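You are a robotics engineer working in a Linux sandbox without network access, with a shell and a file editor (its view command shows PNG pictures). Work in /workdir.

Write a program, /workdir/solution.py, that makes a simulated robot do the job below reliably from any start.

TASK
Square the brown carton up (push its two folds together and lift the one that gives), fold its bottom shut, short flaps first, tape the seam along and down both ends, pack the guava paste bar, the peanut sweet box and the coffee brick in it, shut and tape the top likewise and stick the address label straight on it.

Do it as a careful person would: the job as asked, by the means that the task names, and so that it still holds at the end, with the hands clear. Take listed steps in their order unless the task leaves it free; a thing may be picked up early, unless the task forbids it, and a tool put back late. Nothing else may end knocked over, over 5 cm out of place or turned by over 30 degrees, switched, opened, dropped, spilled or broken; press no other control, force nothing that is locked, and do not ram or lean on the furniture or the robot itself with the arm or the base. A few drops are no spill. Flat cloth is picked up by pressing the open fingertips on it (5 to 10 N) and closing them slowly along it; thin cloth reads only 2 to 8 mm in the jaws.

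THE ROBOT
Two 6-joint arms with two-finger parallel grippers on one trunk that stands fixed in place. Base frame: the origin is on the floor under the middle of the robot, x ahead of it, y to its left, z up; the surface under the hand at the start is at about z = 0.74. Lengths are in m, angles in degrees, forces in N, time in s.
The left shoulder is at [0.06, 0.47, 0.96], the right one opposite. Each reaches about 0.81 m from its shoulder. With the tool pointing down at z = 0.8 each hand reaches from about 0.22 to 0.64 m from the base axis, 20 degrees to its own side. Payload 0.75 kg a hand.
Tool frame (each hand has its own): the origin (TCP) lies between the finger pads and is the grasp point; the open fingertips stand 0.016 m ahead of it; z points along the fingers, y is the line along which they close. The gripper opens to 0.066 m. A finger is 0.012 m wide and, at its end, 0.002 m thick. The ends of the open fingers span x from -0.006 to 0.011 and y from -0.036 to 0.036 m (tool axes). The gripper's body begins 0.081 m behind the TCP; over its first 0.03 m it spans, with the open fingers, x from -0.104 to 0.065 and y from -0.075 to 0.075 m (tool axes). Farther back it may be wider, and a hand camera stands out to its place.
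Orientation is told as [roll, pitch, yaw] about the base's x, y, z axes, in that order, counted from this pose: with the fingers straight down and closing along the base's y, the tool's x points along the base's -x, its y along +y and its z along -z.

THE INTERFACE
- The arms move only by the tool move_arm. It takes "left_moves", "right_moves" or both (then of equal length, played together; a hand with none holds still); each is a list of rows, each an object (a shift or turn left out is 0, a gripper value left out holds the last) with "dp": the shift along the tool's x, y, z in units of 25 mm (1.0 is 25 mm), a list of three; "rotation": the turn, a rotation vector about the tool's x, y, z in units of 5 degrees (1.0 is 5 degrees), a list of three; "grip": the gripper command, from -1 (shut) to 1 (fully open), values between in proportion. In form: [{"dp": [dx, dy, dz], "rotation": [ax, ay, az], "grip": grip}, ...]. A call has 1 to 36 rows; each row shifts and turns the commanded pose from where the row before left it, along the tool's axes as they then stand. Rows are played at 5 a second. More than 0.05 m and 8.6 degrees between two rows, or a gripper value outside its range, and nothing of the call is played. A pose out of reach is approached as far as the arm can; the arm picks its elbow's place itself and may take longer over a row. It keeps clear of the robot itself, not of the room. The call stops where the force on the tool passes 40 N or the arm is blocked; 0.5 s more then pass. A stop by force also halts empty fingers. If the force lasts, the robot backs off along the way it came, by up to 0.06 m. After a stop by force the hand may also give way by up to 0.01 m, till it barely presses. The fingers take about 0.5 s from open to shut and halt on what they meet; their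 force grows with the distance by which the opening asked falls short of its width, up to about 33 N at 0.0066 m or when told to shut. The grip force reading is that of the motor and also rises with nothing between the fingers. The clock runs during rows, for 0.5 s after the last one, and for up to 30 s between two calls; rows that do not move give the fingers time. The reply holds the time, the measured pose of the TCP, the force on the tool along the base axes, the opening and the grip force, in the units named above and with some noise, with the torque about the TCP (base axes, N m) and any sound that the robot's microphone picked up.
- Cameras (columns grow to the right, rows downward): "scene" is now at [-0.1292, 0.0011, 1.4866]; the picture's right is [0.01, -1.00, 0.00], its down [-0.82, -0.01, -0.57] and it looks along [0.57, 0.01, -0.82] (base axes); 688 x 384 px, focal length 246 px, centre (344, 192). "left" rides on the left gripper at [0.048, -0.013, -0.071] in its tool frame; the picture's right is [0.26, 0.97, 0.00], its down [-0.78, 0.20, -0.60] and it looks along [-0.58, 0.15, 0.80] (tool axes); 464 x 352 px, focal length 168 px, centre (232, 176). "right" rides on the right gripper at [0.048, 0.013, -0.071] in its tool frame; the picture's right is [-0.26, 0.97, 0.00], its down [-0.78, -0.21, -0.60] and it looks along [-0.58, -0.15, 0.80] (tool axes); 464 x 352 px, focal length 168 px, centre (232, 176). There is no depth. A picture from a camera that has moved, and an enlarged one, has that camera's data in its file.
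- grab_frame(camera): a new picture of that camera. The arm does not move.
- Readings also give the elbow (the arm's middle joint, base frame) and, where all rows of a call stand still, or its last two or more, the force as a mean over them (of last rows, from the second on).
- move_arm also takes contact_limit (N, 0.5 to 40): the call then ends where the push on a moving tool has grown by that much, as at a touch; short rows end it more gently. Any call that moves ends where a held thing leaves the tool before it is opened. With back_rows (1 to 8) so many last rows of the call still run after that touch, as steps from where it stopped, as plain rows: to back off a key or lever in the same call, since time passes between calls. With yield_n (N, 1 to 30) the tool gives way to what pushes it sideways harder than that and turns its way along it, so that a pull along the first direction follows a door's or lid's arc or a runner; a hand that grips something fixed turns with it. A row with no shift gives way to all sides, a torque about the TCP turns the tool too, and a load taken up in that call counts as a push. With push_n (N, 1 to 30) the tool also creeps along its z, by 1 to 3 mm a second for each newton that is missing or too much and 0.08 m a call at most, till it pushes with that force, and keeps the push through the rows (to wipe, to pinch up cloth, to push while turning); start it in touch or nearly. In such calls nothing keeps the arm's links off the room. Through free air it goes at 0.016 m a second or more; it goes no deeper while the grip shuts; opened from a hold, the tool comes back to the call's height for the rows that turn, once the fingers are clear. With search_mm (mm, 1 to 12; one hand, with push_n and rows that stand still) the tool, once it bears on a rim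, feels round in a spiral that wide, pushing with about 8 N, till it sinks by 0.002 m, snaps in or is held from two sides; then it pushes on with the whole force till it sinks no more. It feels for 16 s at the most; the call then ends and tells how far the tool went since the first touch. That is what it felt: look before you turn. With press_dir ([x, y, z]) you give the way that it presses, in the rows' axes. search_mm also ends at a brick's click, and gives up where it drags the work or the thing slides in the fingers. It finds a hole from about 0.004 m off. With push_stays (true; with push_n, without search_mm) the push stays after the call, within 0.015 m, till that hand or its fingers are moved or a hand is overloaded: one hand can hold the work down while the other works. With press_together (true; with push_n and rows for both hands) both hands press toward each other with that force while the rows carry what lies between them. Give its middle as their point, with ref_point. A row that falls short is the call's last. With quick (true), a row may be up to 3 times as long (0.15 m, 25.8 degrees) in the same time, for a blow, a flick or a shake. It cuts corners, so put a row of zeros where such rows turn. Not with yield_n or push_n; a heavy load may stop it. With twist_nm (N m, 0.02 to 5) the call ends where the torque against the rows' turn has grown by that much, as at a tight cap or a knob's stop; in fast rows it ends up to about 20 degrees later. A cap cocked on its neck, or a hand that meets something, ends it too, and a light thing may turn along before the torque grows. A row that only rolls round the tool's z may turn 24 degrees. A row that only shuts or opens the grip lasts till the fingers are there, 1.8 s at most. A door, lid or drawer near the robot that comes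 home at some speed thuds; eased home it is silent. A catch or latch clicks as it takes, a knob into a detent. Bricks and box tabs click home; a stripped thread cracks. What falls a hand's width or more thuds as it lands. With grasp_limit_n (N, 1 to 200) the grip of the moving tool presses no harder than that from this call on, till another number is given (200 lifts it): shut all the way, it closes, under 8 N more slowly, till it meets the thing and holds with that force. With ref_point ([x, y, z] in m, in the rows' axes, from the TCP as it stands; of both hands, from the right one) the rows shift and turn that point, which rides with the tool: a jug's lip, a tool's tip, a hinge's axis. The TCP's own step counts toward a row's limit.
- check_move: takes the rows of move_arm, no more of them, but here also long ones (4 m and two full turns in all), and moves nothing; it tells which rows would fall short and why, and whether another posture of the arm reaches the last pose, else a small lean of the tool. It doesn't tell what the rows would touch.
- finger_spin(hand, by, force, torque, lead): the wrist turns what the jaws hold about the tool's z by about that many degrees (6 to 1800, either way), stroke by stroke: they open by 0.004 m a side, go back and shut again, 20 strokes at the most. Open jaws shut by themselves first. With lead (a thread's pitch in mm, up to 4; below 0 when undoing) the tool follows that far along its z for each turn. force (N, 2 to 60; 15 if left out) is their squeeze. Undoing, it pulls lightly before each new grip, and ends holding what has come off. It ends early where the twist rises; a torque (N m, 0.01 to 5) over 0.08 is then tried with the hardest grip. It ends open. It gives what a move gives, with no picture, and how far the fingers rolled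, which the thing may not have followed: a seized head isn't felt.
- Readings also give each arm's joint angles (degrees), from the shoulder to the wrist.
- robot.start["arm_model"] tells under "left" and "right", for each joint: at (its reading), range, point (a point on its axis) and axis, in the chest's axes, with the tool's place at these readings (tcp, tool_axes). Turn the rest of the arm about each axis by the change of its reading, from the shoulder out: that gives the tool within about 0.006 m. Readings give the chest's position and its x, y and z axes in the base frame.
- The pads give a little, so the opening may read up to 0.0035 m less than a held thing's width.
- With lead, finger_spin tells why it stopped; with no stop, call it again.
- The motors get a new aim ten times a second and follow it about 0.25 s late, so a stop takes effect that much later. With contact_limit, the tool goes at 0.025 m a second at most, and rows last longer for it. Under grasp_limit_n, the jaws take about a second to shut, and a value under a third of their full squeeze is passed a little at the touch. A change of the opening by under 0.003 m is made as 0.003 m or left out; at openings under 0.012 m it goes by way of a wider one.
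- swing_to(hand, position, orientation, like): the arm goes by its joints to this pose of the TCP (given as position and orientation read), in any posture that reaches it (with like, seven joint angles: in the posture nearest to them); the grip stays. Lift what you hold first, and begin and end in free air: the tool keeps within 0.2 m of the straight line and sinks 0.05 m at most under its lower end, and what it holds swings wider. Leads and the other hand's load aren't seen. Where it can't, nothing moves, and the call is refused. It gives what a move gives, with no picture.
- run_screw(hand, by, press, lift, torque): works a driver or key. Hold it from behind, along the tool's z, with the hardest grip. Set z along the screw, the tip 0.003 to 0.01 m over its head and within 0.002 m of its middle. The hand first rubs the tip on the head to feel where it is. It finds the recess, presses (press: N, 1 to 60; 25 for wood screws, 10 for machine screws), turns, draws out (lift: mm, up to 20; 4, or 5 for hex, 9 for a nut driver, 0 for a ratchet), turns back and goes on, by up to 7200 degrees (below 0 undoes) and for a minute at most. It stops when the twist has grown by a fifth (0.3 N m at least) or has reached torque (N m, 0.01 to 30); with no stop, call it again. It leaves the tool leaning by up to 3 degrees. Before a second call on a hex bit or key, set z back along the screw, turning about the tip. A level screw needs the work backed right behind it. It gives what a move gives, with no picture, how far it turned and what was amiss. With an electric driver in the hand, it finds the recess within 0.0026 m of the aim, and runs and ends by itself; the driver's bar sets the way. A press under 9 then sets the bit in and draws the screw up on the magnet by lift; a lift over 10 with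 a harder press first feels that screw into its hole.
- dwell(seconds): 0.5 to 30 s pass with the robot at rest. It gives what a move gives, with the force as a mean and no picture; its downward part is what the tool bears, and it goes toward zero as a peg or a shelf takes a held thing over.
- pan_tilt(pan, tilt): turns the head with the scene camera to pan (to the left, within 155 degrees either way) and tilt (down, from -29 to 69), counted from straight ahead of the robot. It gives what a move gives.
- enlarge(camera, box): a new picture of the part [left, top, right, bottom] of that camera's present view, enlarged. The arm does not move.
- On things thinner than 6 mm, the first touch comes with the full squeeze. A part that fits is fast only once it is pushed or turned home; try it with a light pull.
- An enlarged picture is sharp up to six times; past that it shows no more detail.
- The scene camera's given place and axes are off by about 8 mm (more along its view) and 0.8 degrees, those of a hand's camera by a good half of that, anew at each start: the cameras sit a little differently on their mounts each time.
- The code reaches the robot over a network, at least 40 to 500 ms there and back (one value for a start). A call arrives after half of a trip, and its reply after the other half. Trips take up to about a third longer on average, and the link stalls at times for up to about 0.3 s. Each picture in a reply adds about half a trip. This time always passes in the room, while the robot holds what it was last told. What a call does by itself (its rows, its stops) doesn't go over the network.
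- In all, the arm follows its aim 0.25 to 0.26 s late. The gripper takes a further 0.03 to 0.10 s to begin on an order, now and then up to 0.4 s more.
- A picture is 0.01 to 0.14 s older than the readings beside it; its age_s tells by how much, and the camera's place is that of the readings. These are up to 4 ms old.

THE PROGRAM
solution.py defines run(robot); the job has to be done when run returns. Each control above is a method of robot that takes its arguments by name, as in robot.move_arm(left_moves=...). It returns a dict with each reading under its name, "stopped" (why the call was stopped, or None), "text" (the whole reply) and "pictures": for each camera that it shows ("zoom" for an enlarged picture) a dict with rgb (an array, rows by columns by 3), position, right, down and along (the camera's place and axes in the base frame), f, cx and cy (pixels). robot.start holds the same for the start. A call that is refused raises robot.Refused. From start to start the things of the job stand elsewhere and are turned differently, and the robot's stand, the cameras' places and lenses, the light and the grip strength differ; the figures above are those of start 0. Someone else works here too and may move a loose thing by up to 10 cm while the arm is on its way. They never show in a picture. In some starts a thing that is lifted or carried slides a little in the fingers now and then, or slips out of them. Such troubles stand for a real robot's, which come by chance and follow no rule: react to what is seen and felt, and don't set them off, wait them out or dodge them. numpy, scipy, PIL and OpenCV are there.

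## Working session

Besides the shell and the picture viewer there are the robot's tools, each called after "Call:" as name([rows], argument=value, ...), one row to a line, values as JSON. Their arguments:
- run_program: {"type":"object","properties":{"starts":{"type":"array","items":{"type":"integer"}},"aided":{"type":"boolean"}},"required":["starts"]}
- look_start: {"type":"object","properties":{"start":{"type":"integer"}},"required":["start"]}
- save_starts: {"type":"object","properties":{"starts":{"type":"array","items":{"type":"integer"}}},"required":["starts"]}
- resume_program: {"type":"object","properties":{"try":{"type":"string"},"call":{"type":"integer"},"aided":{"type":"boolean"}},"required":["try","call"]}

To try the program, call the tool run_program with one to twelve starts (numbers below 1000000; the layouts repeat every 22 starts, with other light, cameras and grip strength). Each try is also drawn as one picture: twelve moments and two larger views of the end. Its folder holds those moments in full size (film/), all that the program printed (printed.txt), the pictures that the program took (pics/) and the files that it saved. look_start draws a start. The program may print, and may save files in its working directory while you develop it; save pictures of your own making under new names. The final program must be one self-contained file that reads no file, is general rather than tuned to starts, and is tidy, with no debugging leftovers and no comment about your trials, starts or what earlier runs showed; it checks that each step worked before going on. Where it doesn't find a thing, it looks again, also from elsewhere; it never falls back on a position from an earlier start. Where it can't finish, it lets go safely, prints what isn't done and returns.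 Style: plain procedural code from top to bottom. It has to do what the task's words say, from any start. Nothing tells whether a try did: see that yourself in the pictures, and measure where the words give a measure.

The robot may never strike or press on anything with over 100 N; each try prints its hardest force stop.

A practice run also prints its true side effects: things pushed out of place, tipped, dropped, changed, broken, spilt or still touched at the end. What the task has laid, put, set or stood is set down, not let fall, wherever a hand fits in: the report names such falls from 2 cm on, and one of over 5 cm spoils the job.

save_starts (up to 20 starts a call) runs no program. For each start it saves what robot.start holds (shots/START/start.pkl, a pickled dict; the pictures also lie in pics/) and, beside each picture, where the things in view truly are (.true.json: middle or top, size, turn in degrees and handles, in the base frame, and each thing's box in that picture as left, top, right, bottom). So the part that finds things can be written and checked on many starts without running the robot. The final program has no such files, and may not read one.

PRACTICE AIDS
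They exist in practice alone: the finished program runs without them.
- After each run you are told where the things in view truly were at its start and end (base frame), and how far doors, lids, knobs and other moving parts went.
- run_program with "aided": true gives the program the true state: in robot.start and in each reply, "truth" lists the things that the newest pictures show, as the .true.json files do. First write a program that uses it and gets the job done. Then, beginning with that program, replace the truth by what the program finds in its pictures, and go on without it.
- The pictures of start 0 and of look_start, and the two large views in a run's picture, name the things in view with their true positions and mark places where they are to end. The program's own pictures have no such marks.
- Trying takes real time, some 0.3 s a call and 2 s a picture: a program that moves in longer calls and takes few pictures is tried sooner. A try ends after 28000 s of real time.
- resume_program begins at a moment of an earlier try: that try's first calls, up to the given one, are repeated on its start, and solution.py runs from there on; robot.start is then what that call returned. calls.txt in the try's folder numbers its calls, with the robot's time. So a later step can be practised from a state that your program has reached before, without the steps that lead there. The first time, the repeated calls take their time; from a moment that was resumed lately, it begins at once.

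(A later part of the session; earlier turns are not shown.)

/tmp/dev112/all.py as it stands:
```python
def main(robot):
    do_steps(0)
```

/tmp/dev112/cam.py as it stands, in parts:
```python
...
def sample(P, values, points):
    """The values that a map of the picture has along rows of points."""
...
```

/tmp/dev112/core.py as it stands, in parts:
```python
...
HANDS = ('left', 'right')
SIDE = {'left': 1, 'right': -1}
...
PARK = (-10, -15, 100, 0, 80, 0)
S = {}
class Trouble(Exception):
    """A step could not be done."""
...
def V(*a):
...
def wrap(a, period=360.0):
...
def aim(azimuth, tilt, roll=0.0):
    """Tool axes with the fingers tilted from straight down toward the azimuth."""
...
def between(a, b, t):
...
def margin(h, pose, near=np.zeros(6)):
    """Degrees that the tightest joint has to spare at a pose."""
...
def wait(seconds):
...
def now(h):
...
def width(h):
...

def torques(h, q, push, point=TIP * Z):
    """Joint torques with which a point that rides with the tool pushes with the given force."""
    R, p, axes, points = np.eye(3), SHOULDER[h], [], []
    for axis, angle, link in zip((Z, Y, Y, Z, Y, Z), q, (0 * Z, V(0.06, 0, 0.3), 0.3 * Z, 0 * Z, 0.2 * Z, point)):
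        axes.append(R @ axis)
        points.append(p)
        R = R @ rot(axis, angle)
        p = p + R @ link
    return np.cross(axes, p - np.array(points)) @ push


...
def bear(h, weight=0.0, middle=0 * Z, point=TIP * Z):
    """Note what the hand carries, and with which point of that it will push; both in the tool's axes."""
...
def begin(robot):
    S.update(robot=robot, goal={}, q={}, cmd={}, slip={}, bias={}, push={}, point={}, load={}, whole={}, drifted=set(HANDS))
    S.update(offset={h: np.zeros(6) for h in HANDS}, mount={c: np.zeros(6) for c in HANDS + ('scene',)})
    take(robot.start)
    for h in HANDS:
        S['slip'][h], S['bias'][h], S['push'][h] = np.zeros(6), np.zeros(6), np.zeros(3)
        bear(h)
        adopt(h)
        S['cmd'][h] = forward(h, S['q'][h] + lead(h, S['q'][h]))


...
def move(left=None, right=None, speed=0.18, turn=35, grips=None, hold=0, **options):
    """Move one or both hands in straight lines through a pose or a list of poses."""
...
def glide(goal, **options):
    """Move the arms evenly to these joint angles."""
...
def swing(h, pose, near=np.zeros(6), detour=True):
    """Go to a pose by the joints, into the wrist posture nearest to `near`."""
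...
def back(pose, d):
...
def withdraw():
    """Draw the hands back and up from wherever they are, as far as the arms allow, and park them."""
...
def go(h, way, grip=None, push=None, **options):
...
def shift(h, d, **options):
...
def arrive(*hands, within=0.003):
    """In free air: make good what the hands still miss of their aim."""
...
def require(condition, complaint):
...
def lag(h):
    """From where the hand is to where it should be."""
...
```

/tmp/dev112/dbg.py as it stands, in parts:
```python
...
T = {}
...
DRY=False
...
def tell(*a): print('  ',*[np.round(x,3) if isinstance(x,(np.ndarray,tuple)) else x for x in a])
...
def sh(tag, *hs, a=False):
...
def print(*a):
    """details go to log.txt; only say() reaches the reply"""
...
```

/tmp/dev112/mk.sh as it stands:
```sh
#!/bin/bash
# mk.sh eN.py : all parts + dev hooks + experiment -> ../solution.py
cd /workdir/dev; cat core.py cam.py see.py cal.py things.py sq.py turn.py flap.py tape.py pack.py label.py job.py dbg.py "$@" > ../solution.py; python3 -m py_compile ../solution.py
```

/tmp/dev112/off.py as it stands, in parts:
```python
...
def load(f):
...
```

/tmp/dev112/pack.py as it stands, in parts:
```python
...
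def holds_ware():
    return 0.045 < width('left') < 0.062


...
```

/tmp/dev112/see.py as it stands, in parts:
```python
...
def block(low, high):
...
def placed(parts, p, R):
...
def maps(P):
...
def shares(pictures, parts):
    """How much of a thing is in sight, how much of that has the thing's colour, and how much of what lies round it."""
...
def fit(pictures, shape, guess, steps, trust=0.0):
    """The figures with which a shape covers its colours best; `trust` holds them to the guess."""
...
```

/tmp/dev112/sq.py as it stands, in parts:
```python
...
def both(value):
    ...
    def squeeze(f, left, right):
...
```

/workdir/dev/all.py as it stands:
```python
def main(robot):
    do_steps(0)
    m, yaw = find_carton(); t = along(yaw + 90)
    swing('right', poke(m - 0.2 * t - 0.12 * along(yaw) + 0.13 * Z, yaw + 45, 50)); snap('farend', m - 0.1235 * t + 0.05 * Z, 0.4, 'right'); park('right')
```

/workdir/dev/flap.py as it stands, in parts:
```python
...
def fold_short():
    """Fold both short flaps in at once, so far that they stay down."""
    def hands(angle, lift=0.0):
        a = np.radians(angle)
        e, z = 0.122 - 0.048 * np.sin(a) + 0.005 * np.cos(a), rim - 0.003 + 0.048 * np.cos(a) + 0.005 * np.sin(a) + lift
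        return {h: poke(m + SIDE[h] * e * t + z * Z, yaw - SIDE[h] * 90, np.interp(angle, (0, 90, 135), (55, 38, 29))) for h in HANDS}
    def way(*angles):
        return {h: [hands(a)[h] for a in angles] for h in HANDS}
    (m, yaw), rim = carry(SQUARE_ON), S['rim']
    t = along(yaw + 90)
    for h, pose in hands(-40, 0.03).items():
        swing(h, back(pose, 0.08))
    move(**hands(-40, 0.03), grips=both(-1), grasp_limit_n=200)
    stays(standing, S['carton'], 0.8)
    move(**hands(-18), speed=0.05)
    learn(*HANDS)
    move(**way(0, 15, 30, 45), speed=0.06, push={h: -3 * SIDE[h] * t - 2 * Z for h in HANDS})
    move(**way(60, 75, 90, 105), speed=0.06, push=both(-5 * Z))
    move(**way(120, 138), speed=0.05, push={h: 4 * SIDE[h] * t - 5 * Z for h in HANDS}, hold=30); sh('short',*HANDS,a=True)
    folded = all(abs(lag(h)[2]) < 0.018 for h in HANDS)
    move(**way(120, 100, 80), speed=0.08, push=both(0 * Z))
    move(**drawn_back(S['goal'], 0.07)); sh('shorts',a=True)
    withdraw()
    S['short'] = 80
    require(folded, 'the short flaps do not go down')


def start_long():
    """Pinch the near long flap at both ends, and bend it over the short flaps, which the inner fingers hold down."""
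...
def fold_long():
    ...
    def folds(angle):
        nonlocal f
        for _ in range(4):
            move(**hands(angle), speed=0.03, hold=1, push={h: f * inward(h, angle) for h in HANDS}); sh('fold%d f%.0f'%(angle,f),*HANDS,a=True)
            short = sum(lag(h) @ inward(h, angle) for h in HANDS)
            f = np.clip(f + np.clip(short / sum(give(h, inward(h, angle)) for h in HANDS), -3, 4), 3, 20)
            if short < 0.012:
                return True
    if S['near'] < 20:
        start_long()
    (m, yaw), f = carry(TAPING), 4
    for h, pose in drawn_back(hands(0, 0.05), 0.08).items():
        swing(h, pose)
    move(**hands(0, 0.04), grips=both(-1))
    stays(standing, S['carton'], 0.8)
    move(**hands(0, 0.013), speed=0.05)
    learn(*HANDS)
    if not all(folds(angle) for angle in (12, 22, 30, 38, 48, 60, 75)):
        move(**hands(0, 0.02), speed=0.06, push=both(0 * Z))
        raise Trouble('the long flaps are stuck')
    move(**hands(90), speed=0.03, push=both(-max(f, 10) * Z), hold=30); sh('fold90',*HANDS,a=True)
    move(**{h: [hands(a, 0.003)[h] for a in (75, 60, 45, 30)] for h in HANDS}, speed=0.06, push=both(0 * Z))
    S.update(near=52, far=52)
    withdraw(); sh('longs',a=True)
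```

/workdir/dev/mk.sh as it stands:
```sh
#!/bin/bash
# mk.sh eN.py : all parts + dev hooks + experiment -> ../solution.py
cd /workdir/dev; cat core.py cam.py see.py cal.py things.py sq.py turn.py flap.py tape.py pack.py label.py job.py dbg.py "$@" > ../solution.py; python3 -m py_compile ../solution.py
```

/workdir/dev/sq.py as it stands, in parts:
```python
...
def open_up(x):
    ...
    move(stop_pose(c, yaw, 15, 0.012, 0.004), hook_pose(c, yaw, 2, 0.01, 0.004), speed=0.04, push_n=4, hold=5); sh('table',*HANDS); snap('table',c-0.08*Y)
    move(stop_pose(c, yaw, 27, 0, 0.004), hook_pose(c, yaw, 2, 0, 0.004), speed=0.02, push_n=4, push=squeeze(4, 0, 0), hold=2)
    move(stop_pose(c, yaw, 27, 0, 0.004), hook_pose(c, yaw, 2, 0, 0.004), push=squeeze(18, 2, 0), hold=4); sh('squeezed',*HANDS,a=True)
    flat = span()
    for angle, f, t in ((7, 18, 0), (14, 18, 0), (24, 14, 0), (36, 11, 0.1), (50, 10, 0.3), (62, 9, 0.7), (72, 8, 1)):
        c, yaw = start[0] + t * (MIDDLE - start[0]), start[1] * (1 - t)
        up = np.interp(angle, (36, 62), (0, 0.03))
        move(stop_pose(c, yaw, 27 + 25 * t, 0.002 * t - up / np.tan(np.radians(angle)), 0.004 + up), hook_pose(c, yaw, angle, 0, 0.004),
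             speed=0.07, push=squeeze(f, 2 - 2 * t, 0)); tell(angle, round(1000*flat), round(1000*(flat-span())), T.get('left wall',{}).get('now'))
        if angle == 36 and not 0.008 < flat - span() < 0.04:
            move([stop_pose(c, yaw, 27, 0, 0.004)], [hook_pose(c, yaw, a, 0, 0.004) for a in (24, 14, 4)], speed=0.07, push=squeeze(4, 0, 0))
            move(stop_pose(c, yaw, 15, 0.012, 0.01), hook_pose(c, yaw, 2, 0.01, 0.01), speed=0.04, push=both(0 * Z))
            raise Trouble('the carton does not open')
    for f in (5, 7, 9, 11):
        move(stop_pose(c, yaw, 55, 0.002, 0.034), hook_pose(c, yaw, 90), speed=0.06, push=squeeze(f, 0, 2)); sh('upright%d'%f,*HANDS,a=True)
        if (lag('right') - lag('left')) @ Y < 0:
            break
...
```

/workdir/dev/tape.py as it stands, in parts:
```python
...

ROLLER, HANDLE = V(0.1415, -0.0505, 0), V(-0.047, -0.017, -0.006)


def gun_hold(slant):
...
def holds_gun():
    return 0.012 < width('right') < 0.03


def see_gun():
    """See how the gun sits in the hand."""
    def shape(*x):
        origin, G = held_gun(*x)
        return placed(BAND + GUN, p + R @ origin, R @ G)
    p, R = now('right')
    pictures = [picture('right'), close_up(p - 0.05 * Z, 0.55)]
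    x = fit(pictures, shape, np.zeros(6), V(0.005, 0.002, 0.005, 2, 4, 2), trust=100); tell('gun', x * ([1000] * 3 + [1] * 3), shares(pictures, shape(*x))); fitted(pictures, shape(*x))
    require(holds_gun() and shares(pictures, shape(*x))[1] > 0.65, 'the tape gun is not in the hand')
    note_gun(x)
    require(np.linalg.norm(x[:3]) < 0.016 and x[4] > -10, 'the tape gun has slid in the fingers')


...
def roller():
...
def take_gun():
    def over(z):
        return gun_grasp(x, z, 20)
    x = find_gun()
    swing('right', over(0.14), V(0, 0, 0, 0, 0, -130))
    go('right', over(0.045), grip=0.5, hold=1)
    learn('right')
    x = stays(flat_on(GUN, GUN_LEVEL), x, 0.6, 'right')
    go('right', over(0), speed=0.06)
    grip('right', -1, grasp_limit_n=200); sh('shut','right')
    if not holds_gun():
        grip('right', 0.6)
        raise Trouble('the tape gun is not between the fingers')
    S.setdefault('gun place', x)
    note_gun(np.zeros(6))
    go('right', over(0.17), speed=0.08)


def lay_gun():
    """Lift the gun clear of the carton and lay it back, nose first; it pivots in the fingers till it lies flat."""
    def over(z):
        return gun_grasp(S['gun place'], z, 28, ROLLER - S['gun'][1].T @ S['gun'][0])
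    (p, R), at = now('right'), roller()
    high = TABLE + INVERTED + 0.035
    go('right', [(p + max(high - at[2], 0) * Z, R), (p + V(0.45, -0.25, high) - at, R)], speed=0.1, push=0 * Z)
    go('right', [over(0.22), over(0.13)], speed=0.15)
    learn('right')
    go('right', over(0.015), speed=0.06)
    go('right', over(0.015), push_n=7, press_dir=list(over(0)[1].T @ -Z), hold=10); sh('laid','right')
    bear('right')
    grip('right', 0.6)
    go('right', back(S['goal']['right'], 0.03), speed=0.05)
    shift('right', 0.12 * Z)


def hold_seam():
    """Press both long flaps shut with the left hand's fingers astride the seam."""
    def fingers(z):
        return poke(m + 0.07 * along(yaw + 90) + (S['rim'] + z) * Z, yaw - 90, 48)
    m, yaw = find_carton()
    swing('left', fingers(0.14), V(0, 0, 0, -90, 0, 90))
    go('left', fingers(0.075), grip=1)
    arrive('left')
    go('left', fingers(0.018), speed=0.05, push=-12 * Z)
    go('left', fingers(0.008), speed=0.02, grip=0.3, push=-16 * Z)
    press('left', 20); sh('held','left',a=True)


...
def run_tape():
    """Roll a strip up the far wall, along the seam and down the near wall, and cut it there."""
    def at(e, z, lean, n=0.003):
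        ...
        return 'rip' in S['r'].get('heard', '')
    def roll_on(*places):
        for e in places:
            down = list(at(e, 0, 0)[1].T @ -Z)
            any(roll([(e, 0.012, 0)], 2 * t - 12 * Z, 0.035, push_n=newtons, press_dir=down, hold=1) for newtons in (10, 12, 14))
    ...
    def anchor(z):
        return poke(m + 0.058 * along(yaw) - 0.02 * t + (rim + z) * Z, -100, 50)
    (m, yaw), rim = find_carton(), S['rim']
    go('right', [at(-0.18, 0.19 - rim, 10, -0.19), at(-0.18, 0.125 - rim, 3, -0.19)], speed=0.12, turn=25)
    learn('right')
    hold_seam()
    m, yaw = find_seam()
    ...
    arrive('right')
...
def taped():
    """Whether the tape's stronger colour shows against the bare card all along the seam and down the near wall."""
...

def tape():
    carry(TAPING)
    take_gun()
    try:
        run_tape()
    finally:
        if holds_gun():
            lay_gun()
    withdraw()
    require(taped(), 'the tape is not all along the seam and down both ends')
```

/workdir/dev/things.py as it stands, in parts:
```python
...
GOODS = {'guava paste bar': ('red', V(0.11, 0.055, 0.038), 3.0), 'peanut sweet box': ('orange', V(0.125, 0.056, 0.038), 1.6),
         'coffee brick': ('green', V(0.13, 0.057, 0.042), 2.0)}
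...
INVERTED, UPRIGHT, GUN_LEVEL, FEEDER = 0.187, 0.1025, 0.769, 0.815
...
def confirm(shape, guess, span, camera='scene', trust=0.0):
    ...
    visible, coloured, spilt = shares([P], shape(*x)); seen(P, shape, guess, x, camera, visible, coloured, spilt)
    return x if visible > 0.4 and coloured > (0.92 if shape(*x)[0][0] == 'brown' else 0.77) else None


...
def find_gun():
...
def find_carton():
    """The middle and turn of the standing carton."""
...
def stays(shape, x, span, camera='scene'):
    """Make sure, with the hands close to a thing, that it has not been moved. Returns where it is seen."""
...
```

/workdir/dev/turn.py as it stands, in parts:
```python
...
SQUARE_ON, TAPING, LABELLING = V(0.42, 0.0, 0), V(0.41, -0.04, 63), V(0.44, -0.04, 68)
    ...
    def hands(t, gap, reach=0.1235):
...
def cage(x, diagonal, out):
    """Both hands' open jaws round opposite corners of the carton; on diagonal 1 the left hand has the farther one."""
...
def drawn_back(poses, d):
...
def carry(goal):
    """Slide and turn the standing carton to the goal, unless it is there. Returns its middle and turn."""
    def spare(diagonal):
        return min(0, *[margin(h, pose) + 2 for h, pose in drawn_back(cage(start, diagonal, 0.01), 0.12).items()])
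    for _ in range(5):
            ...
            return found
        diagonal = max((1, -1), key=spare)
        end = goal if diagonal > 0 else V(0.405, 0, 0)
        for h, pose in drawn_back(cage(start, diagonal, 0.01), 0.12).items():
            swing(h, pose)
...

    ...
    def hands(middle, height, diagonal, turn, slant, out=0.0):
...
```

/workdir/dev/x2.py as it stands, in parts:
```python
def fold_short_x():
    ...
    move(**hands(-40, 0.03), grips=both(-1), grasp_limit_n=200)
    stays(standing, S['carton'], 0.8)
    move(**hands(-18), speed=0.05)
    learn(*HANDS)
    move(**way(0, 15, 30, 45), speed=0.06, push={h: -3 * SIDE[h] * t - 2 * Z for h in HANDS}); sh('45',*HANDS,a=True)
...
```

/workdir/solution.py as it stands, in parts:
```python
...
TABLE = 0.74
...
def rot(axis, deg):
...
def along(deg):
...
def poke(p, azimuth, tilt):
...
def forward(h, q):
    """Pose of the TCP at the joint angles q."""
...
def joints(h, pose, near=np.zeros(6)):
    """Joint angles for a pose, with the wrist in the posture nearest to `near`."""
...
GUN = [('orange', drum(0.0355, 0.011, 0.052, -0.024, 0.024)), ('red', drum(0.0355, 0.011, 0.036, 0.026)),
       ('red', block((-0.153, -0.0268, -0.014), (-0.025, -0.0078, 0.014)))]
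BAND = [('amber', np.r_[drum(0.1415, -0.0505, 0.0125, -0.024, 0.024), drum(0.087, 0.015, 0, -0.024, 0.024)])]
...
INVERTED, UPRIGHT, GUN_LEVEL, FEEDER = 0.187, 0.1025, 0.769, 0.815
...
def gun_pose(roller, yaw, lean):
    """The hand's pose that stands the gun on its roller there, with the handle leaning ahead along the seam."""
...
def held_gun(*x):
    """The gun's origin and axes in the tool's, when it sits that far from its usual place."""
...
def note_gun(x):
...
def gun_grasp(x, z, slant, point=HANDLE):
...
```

```bash
cd /workdir/dev; mkdir -p old/r113; cp core.py cam.py see.py cal.py things.py sq.py turn.py flap.py tape.py pack.py label.py job.py dbg.py old/r113/
python3 - <<'E'
def sub(f,a,b):
    s=open(f).read(); assert s.count(a)==1,(f,a,s.count(a)); open(f,'w').write(s.replace(a,b))
# short flaps
sub('flap.py',"(55, 38, 29)","(55, 38, 26)")
sub('flap.py',"""    move(**way(120, 138), speed=0.05, push={h: 4 * SIDE[h] * t - 5 * Z for h in HANDS}, hold=30); sh('short',*HANDS,a=True)
    folded = all(abs(lag(h)[2]) < 0.018 for h in HANDS)
""","""    move(**way(120), speed=0.05, push={h: 2 * SIDE[h] * t - 5 * Z for h in HANDS})
    for f in (5, 7, 9):
        move(**way(138), speed=0.05, push={h: f * (0.7 * SIDE[h] * t - Z) for h in HANDS}, hold=4); sh('short',*HANDS,a=True)
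        if all(lag(h)[2] > -0.011 for h in HANDS):
            break
    wait(6)
    folded = all(abs(lag(h)[2]) < 0.016 for h in HANDS)
""")
sub('flap.py',"""    if S['near'] < 20:
        start_long()
""","""    if S.pop('jammed', False):
        fold_short()
    if S['rim'] == UPRIGHT and S['near'] < 20:
        start_long()
""")
sub('flap.py',"""    if not all(folds(angle) for angle in (12, 22, 30, 38, 48, 60, 75)):
        move(**hands(0, 0.02), speed=0.06, push=both(0 * Z))
        raise Trouble('the long flaps are stuck')
    move(**hands(90), speed=0.03, push=both(-max(f, 10) * Z), hold=30); sh('fold90',*HANDS,a=True)
    move(**{h: [hands(a, 0.003)[h] for a in (75, 60, 45, 30)] for h in HANDS}, speed=0.06, push=both(0 * Z))
    S.update(near=52, far=52)
    withdraw(); sh('longs',a=True)""","""    S['jammed'] = True
    require(all(folds(angle) for angle in (12, 22, 30, 38)), 'the long flaps jam on the short ones')
    S['jammed'] = False
    require(all(folds(angle) for angle in (48, 60, 75)), 'the long flaps are stuck')
    move(**hands(90), speed=0.03, push=both(-max(f, 10) * Z), hold=30); sh('fold90',*HANDS,a=True)
    folded = all(-0.018 < lag(h)[2] < 0.007 for h in HANDS)
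    move(**{h: [hands(a, 0.003)[h] for a in (75, 60, 45, 30)] for h in HANDS}, speed=0.06, push=both(0 * Z))
    withdraw(); sh('longs',a=True)
    require(folded, 'a long flap got away from its finger')
    S.update(near=52, far=52)""")
sub('flap.py',"""\"\"\"Fold both long flaps in at once, pushing as hard as it takes. The near one leads, lest they jam on the short flaps.\"\"\"""","""\"\"\"Fold both long flaps in at once, pushing as hard as it takes. Over the goods the short flaps stay high, so the near one leads.\"\"\"""")
# withdraw lets the push go
sub('sq.py',"             speed=0.07, push=squeeze(f, 2 - 2 * t, 0));","             speed=0.06, turn=20, push=squeeze(f, 2 - 2 * t, 0));")
# carry
sub('turn.py',"""        return min(0, *[margin(h, pose) + 2 for h, pose in drawn_back(cage(start, diagonal, 0.01), 0.12).items()])""",
"""        return min(margin(h, pose) for d in (0, 0.1) for h, pose in drawn_back(cage(start, diagonal, 0.01), d).items())""")
sub('turn.py',"""        diagonal = max((1, -1), key=spare)
        end = goal if diagonal > 0 else V(0.405, 0, 0)
        for h, pose in drawn_back(cage(start, diagonal, 0.01), 0.12).items():""","""        diagonal = 1 if spare(1) > min(spare(-1), -3) else -1
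        end = goal if diagonal > 0 else V(0.405, 0, 6)
        for h, pose in drawn_back(cage(start, diagonal, 0.01), 0.1).items():""")
# carton fit
sub('things.py',"""    return x if visible > 0.4 and coloured > (0.92 if shape(*x)[0][0] == 'brown' else 0.77) else None""",
"""    sure = coloured > 0.92 and spilt < 0.4 if shape(*x)[0][0] == 'brown' else coloured > 0.77
    return x if visible > 0.4 and sure else None""")
E
cat > k53.py <<'E'
exec(open('/workdir/solution.py').read()); DRY=True
for pos in ((0.42,0),(0.38,0),(0.46,0),(0.42,0.08),(0.42,-0.08),(0.5,0),(0.34,0)):
    print(pos,' '.join('%d:%.0f/%.0f'%(y,*[min(margin(h,p) for d in (0,0.1) for h,p in drawn_back(cage(V(*pos,y),dg,0.01),d).items()) for dg in (1,-1)]) for y in (-40,-25,-15,-7,0,6,15,30,45,63,75,90)))
E
./mk.sh all.py; python3 k53.py
```

```text
(0.42, 0) -40:-10/36 -25:-10/32 -15:-10/25 -7:-0/19 0:13/13 6:18/3 15:25/-10 30:34/-10 45:34/-10 63:17/-10 75:13/-10 90:-8/-14
(0.38, 0) -40:-10/31 -25:-10/33 -15:-8/25 -7:14/20 0:17/17 6:20/15 15:25/-8 30:34/-10 45:25/-10 63:11/-10 75:8/-10 90:-1/-13
(0.46, 0) -40:-10/31 -25:-10/27 -15:-10/19 -7:-10/12 0:0/0 6:11/-10 15:19/-10 30:30/-10 45:28/-10 63:15/-10 75:-8/-10 90:-8/-15
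(0.42, 0.08) -40:-10/34 -25:-10/27 -15:-8/20 -7:7/13 0:17/5 6:22/-10 15:28/-10 30:35/-10 45:28/-10 63:11/-10 75:0/-10 90:-8/-11
(0.42, -0.08) -40:-10/29 -25:-10/34 -15:-10/28 -7:-10/23 0:5/17 6:12/9 15:20/-8 30:30/-10 45:36/-10 63:27/-10 75:19/-12 90:-8/-16
(0.5, 0) -40:-10/26 -25:-10/21 -15:-10/12 -7:-10/1 0:-10/-10 6:-8/-10 15:12/-10 30:24/-10 45:22/-10 63:5/-10 75:-8/-11 90:-8/-15
(0.34, 0) -40:-10/23 -25:-8/26 -15:13/18 -7:12/14 0:12/12 6:14/12 15:18/13 30:30/-10 45:18/-10 63:5/-10 75:5/-10 90:9/-12
```

```bash
cd /workdir/dev; cat > k51.py <<'E'
exec(open('/workdir/solution.py').read())
DRY=True
S.update(load={},point={})
m=V(0.41,-0.04,TABLE); yaw=63
pts=np.concatenate([p for _,p in BAND+GUN])
def boxd(pts,c,R,size):
    d=np.abs((pts-c)@R)-size/2; return (np.linalg.norm(np.maximum(d,0),axis=1)+np.minimum(d.max(1),0)).min()
L=poke(m+0.058*along(yaw)-0.02*along(yaw+90)+INVERTED*Z,-100,50); LP=np.array([L[0]+L[1]@V(x,y,z) for x,y,z in [(0,0.03,0.01),(0,-0.03,0.01),(0.065,0,-0.08),(-0.104,0,-0.08),(0,0.075,-0.09),(0,-0.075,-0.09),(0.09,0,-0.07)]])
for via in (V(62,-18,120,-60,55,0),):
  for sl in (-10,0,12,25):
    note_gun(V(0,0,0,0,sl,0)); o,G=held_gun(0,0,0,0,sl,0)
    for name,end in (('end',gun_pose(m+0.13*along(yaw+90)+(INVERTED+0.037)*Z,yaw,55)),('mid',gun_pose(m+(INVERTED+0.037)*Z,yaw,0)),('far',gun_pose(m-0.15*along(yaw+90)+(INVERTED+0.037)*Z,yaw,3))):
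      for x in (V(0.38,-0.27,-6),V(0.51,-0.32,12),V(0.59,-0.27,-6)):
        q0=joints('right',end); q1=joints('right',gun_grasp(x,0.2,28),V(0,0,0,0,0,-130)); out=[]
        for a,b in ((q0,via),(via,q1)):
            db=dl=1
            for t in np.linspace(0,1,20):
                p,R=forward('right',a+(b-a)*t); g=p+(o+pts@G.T)@R.T
                db=min(db,boxd(g,m+INVERTED/2*Z,rot(Z,yaw),V(0.177,0.247,INVERTED))); dl=min(dl,np.linalg.norm(g[:,None]-LP,axis=2).min())
            out+=[round(db*1000),round(dl*1000)]
        if x[0]==0.38: print(sl,name,q0.round(),end=' ')
        print(out,end=' ')
      print()
print(forward('right',via)[0])
E
python3 k51.py
```

```text
Traceback (most recent call last):
  File "/workdir/dev/k51.py", line 21, in <module>
    if x[0]==0.38: print(sl,name,q0.round(),end=' ')
                   ~~~~~^^^^^^^^^^^^^^^^^^^^^^^^^^^^
TypeError: print() got an unexpected keyword argument 'end'
```

```bash
cd /workdir/dev; sed -i 's/^DRY=True/DRY=True; print=builtins.print/' k51.py; python3 k51.py
```

```text
-10 end [ 96.  36.  48. -61.  88.  13.] [25, 72, 56, 221] [25, 72, 68, 237] [25, 72, 86, 209] 
-10 mid [ 44.  27.  40.  10.  82. -17.] [1, 37, 56, 221] [1, 37, 68, 237] [1, 37, 86, 209] 
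-10 far [ 30.  42.  16.  15.  92. -29.] [10, 103, 56, 221] [10, 103, 68, 237] [10, 103, 86, 209] 
0 end [ 96.  28.  65. -65.  75.  22.] [25, 78, 57, 222] [25, 78, 75, 234] [25, 78, 93, 199] 
0 mid [ 43.  17.  59.  15.  63. -22.] [-9, 37, 57, 222] [-9, 37, 75, 234] [-9, 37, 93, 199] 
0 far [ 29.  40.  20.  21.  82. -31.] [14, 106, 57, 222] [14, 106, 75, 234] [14, 106, 93, 199] 
12 end [ 95.  20.  81. -74.  60.  31.] [25, 84, 57, 221] [25, 84, 83, 214] [25, 84, 94, 186] 
12 mid [ 42.  10.  75.  25.  44. -31.] [-13, 37, 57, 221] [-13, 37, 83, 214] [-13, 37, 94, 186] 
12 far [ 27.  26.  52.  33.  58. -44.] [-10, 106, 57, 221] [-10, 106, 83, 214] [-10, 106, 94, 186] 
25 end [ 93.  15.  93. -90.  47.  46.] [25, 89, 62, 198] [25, 89, 91, 193] [25, 89, 74, 171] 
25 mid [ 41.   6.  88.  49.  28. -55.] [-19, 37, 62, 198] [-19, 37, 91, 193] [-19, 37, 74, 171] 
25 far [ 25.  21.  68.  55.  43. -65.] [-19, 101, 62, 198] [-19, 101, 91, 193] [-19, 101, 74, 171] 
[ 0.351  -0.2249  1.0975]
```

```bash
cd /workdir/dev; cat > k51.py <<'E'
exec(open('/workdir/solution.py').read())
DRY=True; print=builtins.print
S.update(load={},point={})
m=V(0.41,-0.04,TABLE); yaw=63
pts=np.concatenate([p for _,p in BAND+GUN])
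def boxd(pts,c,R,size):
    d=np.abs((pts-c)@R)-size/2; return (np.linalg.norm(np.maximum(d,0),axis=1)+np.minimum(d.max(1),0)).min()
L=poke(m+0.058*along(yaw)-0.02*along(yaw+90)+INVERTED*Z,-100,50); LP=np.array([L[0]+L[1]@V(x,y,z) for x,y,z in [(0,0.03,0.01),(0,-0.03,0.01),(0.065,0,-0.08),(-0.104,0,-0.08),(0,0.075,-0.09),(0,-0.075,-0.09),(0.09,0,-0.07)]])
for sl in (-10,0,12,25):
    note_gun(V(0,0,0,0,sl,0)); o,G=held_gun(0,0,0,0,sl,0)
    for name,e,lean in (('end',0.13,55),('mid',0,0),('far',-0.15,3)):
      end=gun_pose(m+e*along(yaw+90)+(INVERTED+0.045)*Z-0.1*along(yaw),yaw,lean)
      for x in (V(0.38,-0.27,-6),V(0.51,-0.32,12),V(0.59,-0.27,-6)):
        q0=joints('right',end); q1=joints('right',gun_grasp(x,0.24,28),V(0,0,0,0,0,-130)); out=[]
        for a,b in ((q0,q1),):
            db=dl=1
            for t in np.linspace(0,1,20):
                p,R=forward('right',a+(b-a)*t); g=p+(o+pts@G.T)@R.T
                db=min(db,boxd(g,m+INVERTED/2*Z,rot(Z,yaw),V(0.177,0.247,INVERTED))); dl=min(dl,np.linalg.norm(g[:,None]-LP,axis=2).min())
            out+=[round(db*1000),round(dl*1000)]
        if x[0]==0.38: print(sl,name,q0.round(),end=' ')
        print(out,end=' ')
      print()
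E
python3 k51.py
```

```text
-10 end [103.  17.  78. -61.  89.  26.] [32, 119] [21, 84] [11, 58] 
-10 mid [ 39.   4.  72.  13.  74. -24.] [18, 133] [13, 133] [6, 133] 
-10 far [ 23.  21.  48.  18.  84. -38.] [32, 177] [40, 177] [40, 177] 
0 end [104.  11.  89. -66.  79.  31.] [33, 129] [30, 92] [31, 63] 
0 mid [ 37.  -2.  83.  20.  60. -30.] [19, 133] [14, 133] [10, 133] 
0 far [ 21.  14.  63.  27.  70. -45.] [31, 177] [40, 177] [40, 177] 
12 end [103.   5. 101. -75.  67.  39.] [33, 142] [33, 102] [33, 74] 
12 mid [ 35.  -7.  95.  33.  45. -41.] [17, 133] [16, 133] [11, 133] 
12 far [ 18.   8.  76.  42.  57. -57.] [29, 177] [40, 177] [40, 177] 
25 end [102.  -1. 112. -90.  55.  51.] [33, 158] [33, 119] [33, 91] 
25 mid [ 33. -11. 106.  58.  33. -65.] [17, 133] [17, 133] [10, 133] 
25 far [ 16.   6.  87.  63.  49. -77.] [25, 174] [40, 177] [39, 169] 
```

```bash
cd /workdir/dev; python3 - <<'E'
s=open('k51.py').read()
s=s[:s.index('for sl in')]+'''
for via in (V(55,-18,115,-50,55,-10),V(50,-20,115,-40,60,-30)):
  print(forward('right',via)[0])
  for sl in (-10,0,12,25):
    note_gun(V(0,0,0,0,sl,0)); o,G=held_gun(0,0,0,0,sl,0)
    for name,e,lean in (('end',0.13,55),('mid',0,0),('far',-0.15,3)):
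        end=gun_pose(m+e*along(yaw+90)+(INVERTED+0.04)*Z,yaw,lean); q=joints('right',end); db=dl=1; mg=99; q5=99
        for t in np.linspace(0,1,20):
            p,R=between(end,forward('right',via),t); q=joints('right',(p,R),q); g=p+(o+pts@G.T)@R.T; mg=min(mg,margin('right',(p,R),q)); q5=min(q5,q[4])
            db=min(db,boxd(g,m+INVERTED/2*Z,rot(Z,yaw),V(0.177,0.247,INVERTED))); dl=min(dl,np.linalg.norm(g[:,None]-LP,axis=2).min())
        print(sl,name,[round(v) for v in (db*1000,dl*1000,mg,q5)],end=' ')
    for x in (V(0.38,-0.27,-6),V(0.51,-0.32,12),V(0.59,-0.27,-6)):
        q1=joints('right',gun_grasp(x,0.18,28),V(0,0,0,0,0,-130)); db=1
        for t in np.linspace(0,1,20):
            p,R=forward('right',via+(q1-via)*t); g=p+(o+pts@G.T)@R.T
            db=min(db,boxd(g,m+INVERTED/2*Z,rot(Z,yaw),V(0.177,0.247,INVERTED)))
        print(round(db*1000),round(1000*(g[:,2].min()-TABLE)),end=' | ')
    print()
'''
open('k51.py','w').write(s)
E
python3 k51.py
```

```text
[ 0.3711 -0.2445  1.1088]
-10 end [28, 94, 7, 55] -10 mid [9, 39, 14, 55] -10 far [34, 107, -8, 54] 52 90 | 70 90 | 88 90 | 
0 end [28, 98, 7, 55] 0 mid [10, 39, 34, 54] 0 far [34, 107, -8, 51] 54 121 | 77 121 | 94 121 | 
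12 end [28, 102, 8, 55] 12 mid [11, 39, 48, 45] 12 far [34, 107, 27, 45] 55 161 | 83 161 | 88 161 | 
25 end [28, 102, 10, 47] 25 mid [13, 39, 48, 28] 25 far [34, 107, 43, 36] 55 184 | 88 184 | 70 184 | 
[ 0.3643 -0.2806  1.0954]
-10 end [22, 99, 7, 60] -10 mid [6, 39, 14, 60] -10 far [32, 107, -8, 60] 54 90 | 72 90 | 89 90 | 
0 end [24, 102, 7, 60] 0 mid [7, 39, 34, 60] 0 far [33, 107, -8, 58] 55 121 | 78 121 | 95 121 | 
12 end [26, 102, 8, 60] 12 mid [10, 39, 50, 45] 12 far [33, 107, 27, 53] 56 161 | 84 161 | 95 161 | 
25 end [27, 102, 10, 47] 25 mid [11, 39, 50, 28] 25 far [34, 107, 43, 43] 55 184 | 89 184 | 81 184 | 
```

```bash
cd /workdir/dev; python3 - <<'E'
def sub(f,a,b):
    s=open(f).read(); assert s.count(a)==1,(f,a,s.count(a)); open(f,'w').write(s.replace(a,b))
sub('core.py',"""def torques(h""","""def holds(h, least=0.001, most=0.064):
    return least < width(h) < most and S['r'][h + '_grip_force'] > 5


def torques(h""")
sub('core.py',"""    for h in HANDS:
        if np.abs(S['q'][h] - PARK""","""    for h in HANDS:
        if not holds(h):
            bear(h)
        if np.abs(S['q'][h] - PARK""")
sub('tape.py',"""ROLLER, HANDLE = V(0.1415, -0.0505, 0), V(-0.047, -0.017, -0.006)
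""","""ROLLER, HANDLE = V(0.1415, -0.0505, 0), V(-0.047, -0.017, -0.006)
GRASPING, CLEAR = V(0, 0, 0, 0, 0, -130), V(55, -18, 115, -50, 55, -10)
""")
sub('tape.py',"return 0.012 < width('right') < 0.03","return holds('right', 0.012, 0.03)")
sub('tape.py',"swing('right', over(0.14), V(0, 0, 0, 0, 0, -130))","swing('right', over(0.14), GRASPING)")
sub('tape.py',"""    S.setdefault('gun place', x)
""","""    if 'gun place' not in S or np.linalg.norm((x - S.pop('gun left', x))[:2]) > 0.025:
        S['gun place'] = V(max(x[0], 0.395), *x[1:])
""")
sub('tape.py',"""    (p, R), at = now('right'), roller()
    high = TABLE + INVERTED + 0.035
    go('right', [(p + max(high - at[2], 0) * Z, R), (p + V(0.45, -0.25, high) - at, R)], speed=0.1, push=0 * Z)
    go('right', [over(0.22), over(0.13)], speed=0.15)
""","""    p, R = now('right')
    go('right', [(p + max(TABLE + INVERTED + 0.04 - roller()[2], 0) * Z, R), forward('right', CLEAR)], speed=0.1, push=0 * Z)
    glide({'right': joints('right', over(0.2), GRASPING)})
    go('right', over(0.13), speed=0.1)
""")
sub('tape.py',"""    go('right', back(S['goal']['right'], 0.03), speed=0.05)
    shift('right', 0.12 * Z)
""","""    go('right', over(0.04), speed=0.05)
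    go('right', over(0.16))
""")
sub('tape.py',"""    m, yaw = find_carton()
    swing('left', fingers(0.14), V(0, 0, 0, -90, 0, 90))
    go('left', fingers(0.075), grip=1)
    arrive('left')
""","""    swing('left', fingers(0.14), V(0, 0, 0, -90, 0, 90))
    go('left', fingers(0.075), grip=1)
    arrive('left')
    stays(standing, S['carton'], 0.8)
""")
sub('tape.py',"def hold_seam():","def hold_seam(m, yaw):")
sub('tape.py',"    hold_seam()\n","    hold_seam(m, yaw)\n")
sub('tape.py',"""    (m, yaw), rim = find_carton(), S['rim']
    go('right', [at(-0.18""","""    x, rim = stays(standing, S['carton'], 0.8), S['rim']
    m, yaw = V(*S['carton'][:2], TABLE), S['carton'][2]
    go('right', [at(-0.18""")
sub('tape.py',"    x, rim = stays(standing, S['carton'], 0.8), S['rim']\n    m, yaw = V(*S['carton'][:2], TABLE), S['carton'][2]\n","    stays(standing, S['carton'], 0.8)\n    m, yaw, rim = V(*S['carton'][:2], TABLE), S['carton'][2], S['rim']\n")
s=open('tape.py').read(); s=s[:s.index('def tape():')]+'''def tape():
    if holds_gun():
        lay_gun()
    carry(TAPING)
    done = S['near'] == 90 and taped()
    if not done or not gun_is_back():
        take_gun()
        try:
            if not done:
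                run_tape()
        finally:
            if holds_gun():
                lay_gun()
        withdraw()
        require(gun_is_back(), 'the tape gun is not back in its place')
        require(taped(), 'the tape is not all along the seam and down both ends')
'''
s=s.replace('''def hold_seam(''','''def gun_is_back():
    S['gun left'] = x = find_gun(); tell('gun back', (x - S['gun place']) * (1000, 1000, 1))
    return np.linalg.norm((x - S['gun place'])[:2]) < 0.03 and abs(wrap(x[2] - S['gun place'][2])) < 20


def hold_seam(''')
open('tape.py','w').write(s)
sub('pack.py',"return 0.045 < width('left') < 0.062","return holds('left', 0.045, 0.062)")
E
ls ../runs/112_start0/*entry.png ../runs/112_start0/*out.png; python3 mont.py /tmp/m.png 6 330 ../runs/112_start0/*{entry,out}.png ../runs/113_start9/*{entry,out}.png; python3 - <<'E'
import json,glob
for f in sorted(glob.glob('/workdir/runs/11[23]_start*/*entry.json'))[:9]:
    r=json.load(open(f))['r']; print(r['left_gripper_width'],r['left_grip_force'],end=' | ')
E
```

```text
../runs/112_start0/s08_entry.png
../runs/112_start0/s09_out.png
../runs/112_start0/s10_entry.png
../runs/112_start0/s11_out.png
../runs/112_start0/s12_entry.png
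../runs/112_start0/s13_out.png
0.0535 11.3 | 0.055 12.8 | 0.0569 13.2 | 0.053 14.4 | 0.0549 13.6 | 0.0567 11.6 | 0.0539 12.2 | 0.0553 12.3 | 0.057 12.5 | 
```

View /tmp/m.png

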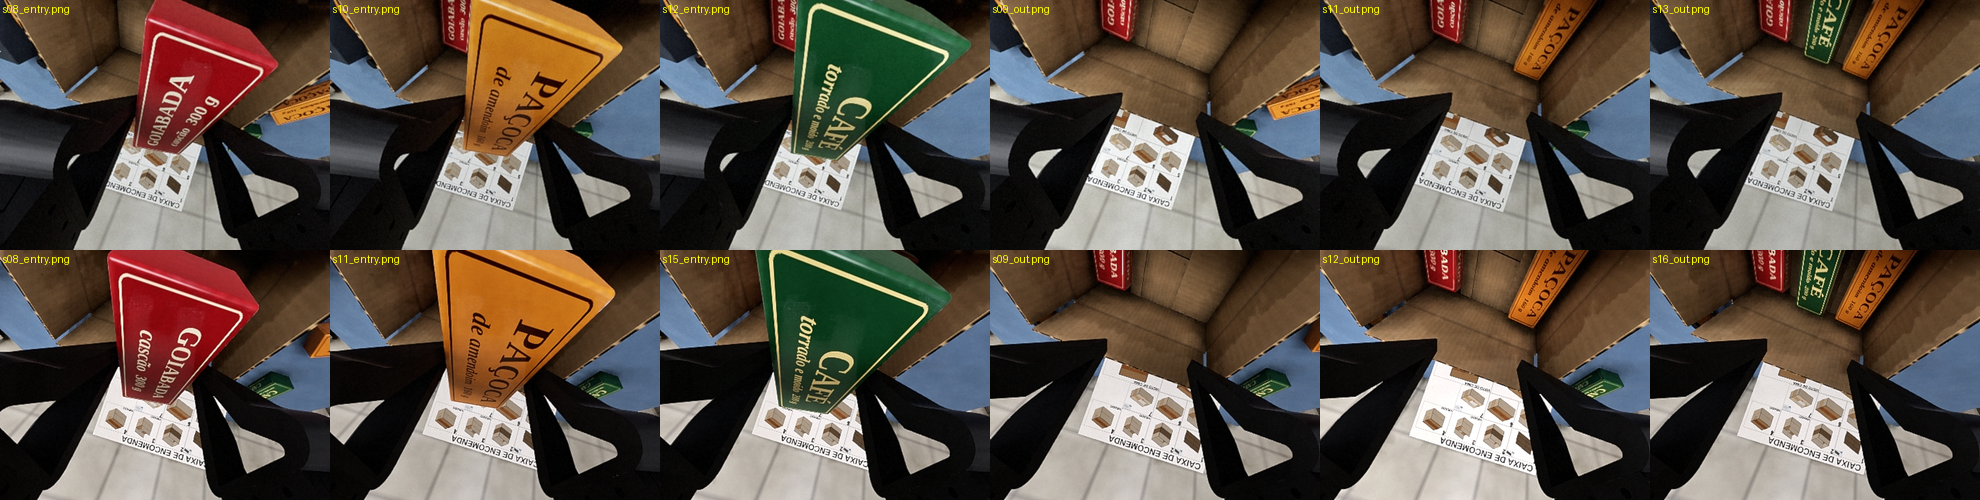

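```bash
cd /workdir/dev; cat off.py; ./mk.sh all.py; cat > k54.py <<'E'
exec(open('off.py').read())
import glob
for d in sorted(glob.glob('/workdir/runs/11[023]_start*')):
    fs=sorted(glob.glob(d+'/*_entry.json')); row=[]
    for f,name in zip(fs,GOODS):
        P=load(f[:-5]); J=json.load(open(f)); S['r']=J['r']; S['offset']={h:V(*J['cal'][0][h]) for h in HANDS}
        p,R=now('left'); colour,size,_=GOODS[name]
        def shape(s,z,pitch):
            G=R@aim(0,20).T@rot(Y,pitch)
            return placed([(colour,block(-size/2,size/2)+V(0.002+s,0,size[2]/2-0.035+z))],p,G)
        x=fit([P],shape,np.zeros(3),V(0.005,0.004,5),trust=100)
        row.append('%s %s'%((x*(1000,1000,1)).round().astype(int),np.round(shares([P],shape(*x)),2)))
    fs=sorted(glob.glob(d+'/*_out.json'))
    for f in fs:
        P=load(f[:-5]); grid=V(*[[V(0.42+a,b,0.785) for a in np.linspace(-0.075,0.075,30)] for b in np.linspace(-0.115,0.115,46)])
        row.append(' '.join('%.0f'%(100*np.mean(sample(P,maps(P)[c],grid)>0)) for c in ('red','orange','green')))
    if row: builtins.print(d[-8:],' | '.join(row))
E
python3 k54.py
```

```text
# offline helpers
import json,glob,sys,time,pickle,os
for f in ('core','cam','see','cal','things'): exec(open(f'/workdir/dev/{f}.py').read())
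np.set_printoptions(precision=2,suppress=True,linewidth=200)
def reset(): S.update(offset={h: np.zeros(6) for h in HANDS}, mount={c: np.zeros(6) for c in HANDS + ('scene',)})
reset()
def load(f):
    f=f.rsplit('.',1)[0] if f.endswith(('.png','.json')) else f
    J=json.load(open(f+'.json')); J['rgb']=cv2.imread(f+'.png')[...,::-1].copy(); S['r']=J['r']
    if 'eye' in J: P={**J,**{k:np.array(J[k]) for k in ('eye','C','middle')}}
    else:
        cam='scene' if J['position'][2]>1.45 else min(HANDS,key=lambda h:np.linalg.norm(told(h)[0]-J['position']))
        P={**view(J,cam),'cam':cam,'truth':J['truth'],'extra':J['extra']}
    P['file']=f; return P
def show(ims,cols=3,out='/tmp/m.png'):
    ims=[np.dstack([i]*3) if i.ndim==2 else i for i in ims]; H=max(i.shape[0] for i in ims); W=max(i.shape[1] for i in ims)
    M=np.zeros((H*((len(ims)+cols-1)//cols),W*cols,3),np.uint8)
    for k,i in enumerate(ims): M[k//cols*H:k//cols*H+i.shape[0],k%cols*W:k%cols*W+i.shape[1]]=i
    cv2.imwrite(out,M[...,::-1])
def overlay(P,parts):
    im=P['rgb'].copy()
    for m in paint(P,parts).values(): cv2.drawContours(im,cv2.findContours(m,cv2.RETR_LIST,cv2.CHAIN_APPROX_NONE)[0],-1,(0,255,0),1)
    return imTraceback (most recent call last):
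  File "/workdir/dev/k54.py", line 17, in <module>
    if row: builtins.print(d[-8:],' | '.join(row))
            ^^^^^^^^
NameError: name 'builtins' is not defined. Did you forget to import 'builtins'?
```

```bash
cd /workdir/dev; sed -i 's/builtins.print/print/' k54.py; python3 k54.py
```

```text
0_start5 [-1 -1  1] [0.99 0.92 0.03] | [-2 -2  0] [0.92 0.98 0.14] | [-1  1  0] [0.97 0.99 0.  ] | 10 3 0 | 10 20 0 | 10 22 14
0_start8 [ 0 -1  1] [1.   0.93 0.  ] | [-10   3  -1] [0.95 0.96 0.2 ] | 9 8 0 | 9 22 0
2_start0 [-3 -2  2] [0.99 0.9  0.02] | [-4 -3  1] [0.93 0.95 0.11] | [-1 -3  1] [0.98 0.96 0.  ] | 8 4 0 | 9 21 0 | 8 23 14
2_start1 [ 4 -7  0] [0.99 0.92 0.  ] | [-9  1  0] [0.92 0.95 0.11] | [ 2 -5  1] [0.99 0.93 0.  ] | 9 6 0 | 9 21 0 | 9 21 13
2_start2 [-2 -3  2] [0.99 0.91 0.  ] | [-9  3  5] [0.91 0.94 0.33] | [ 2 -5  1] [0.98 0.95 0.  ] | 9 6 0 | 8 20 0 | 9 24 13
2_start4 [ 1 -3  0] [1.   0.92 0.  ] | [-8  1 -1] [0.94 0.98 0.04] | [0 0 0] [0.99 0.99 0.  ] | 8 7 0 | 8 20 0 | 8 25 13
3_start7 [ 0 -1  0] [1.   0.95 0.03] | [-5  3 -2] [0.93 0.98 0.1 ] | [0 3 0] [0.98 0.95 0.12] | 7 4 0 | 8 18 0 | 8 20 12
3_start9 [ 0 -4  0] [1.   0.96 0.  ] | [-7 -1  3] [0.91 0.97 0.22] | [ 3 -1  0] [0.97 0.97 0.  ] | 8 4 0 | 9 18 0 | 8 21 12
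```

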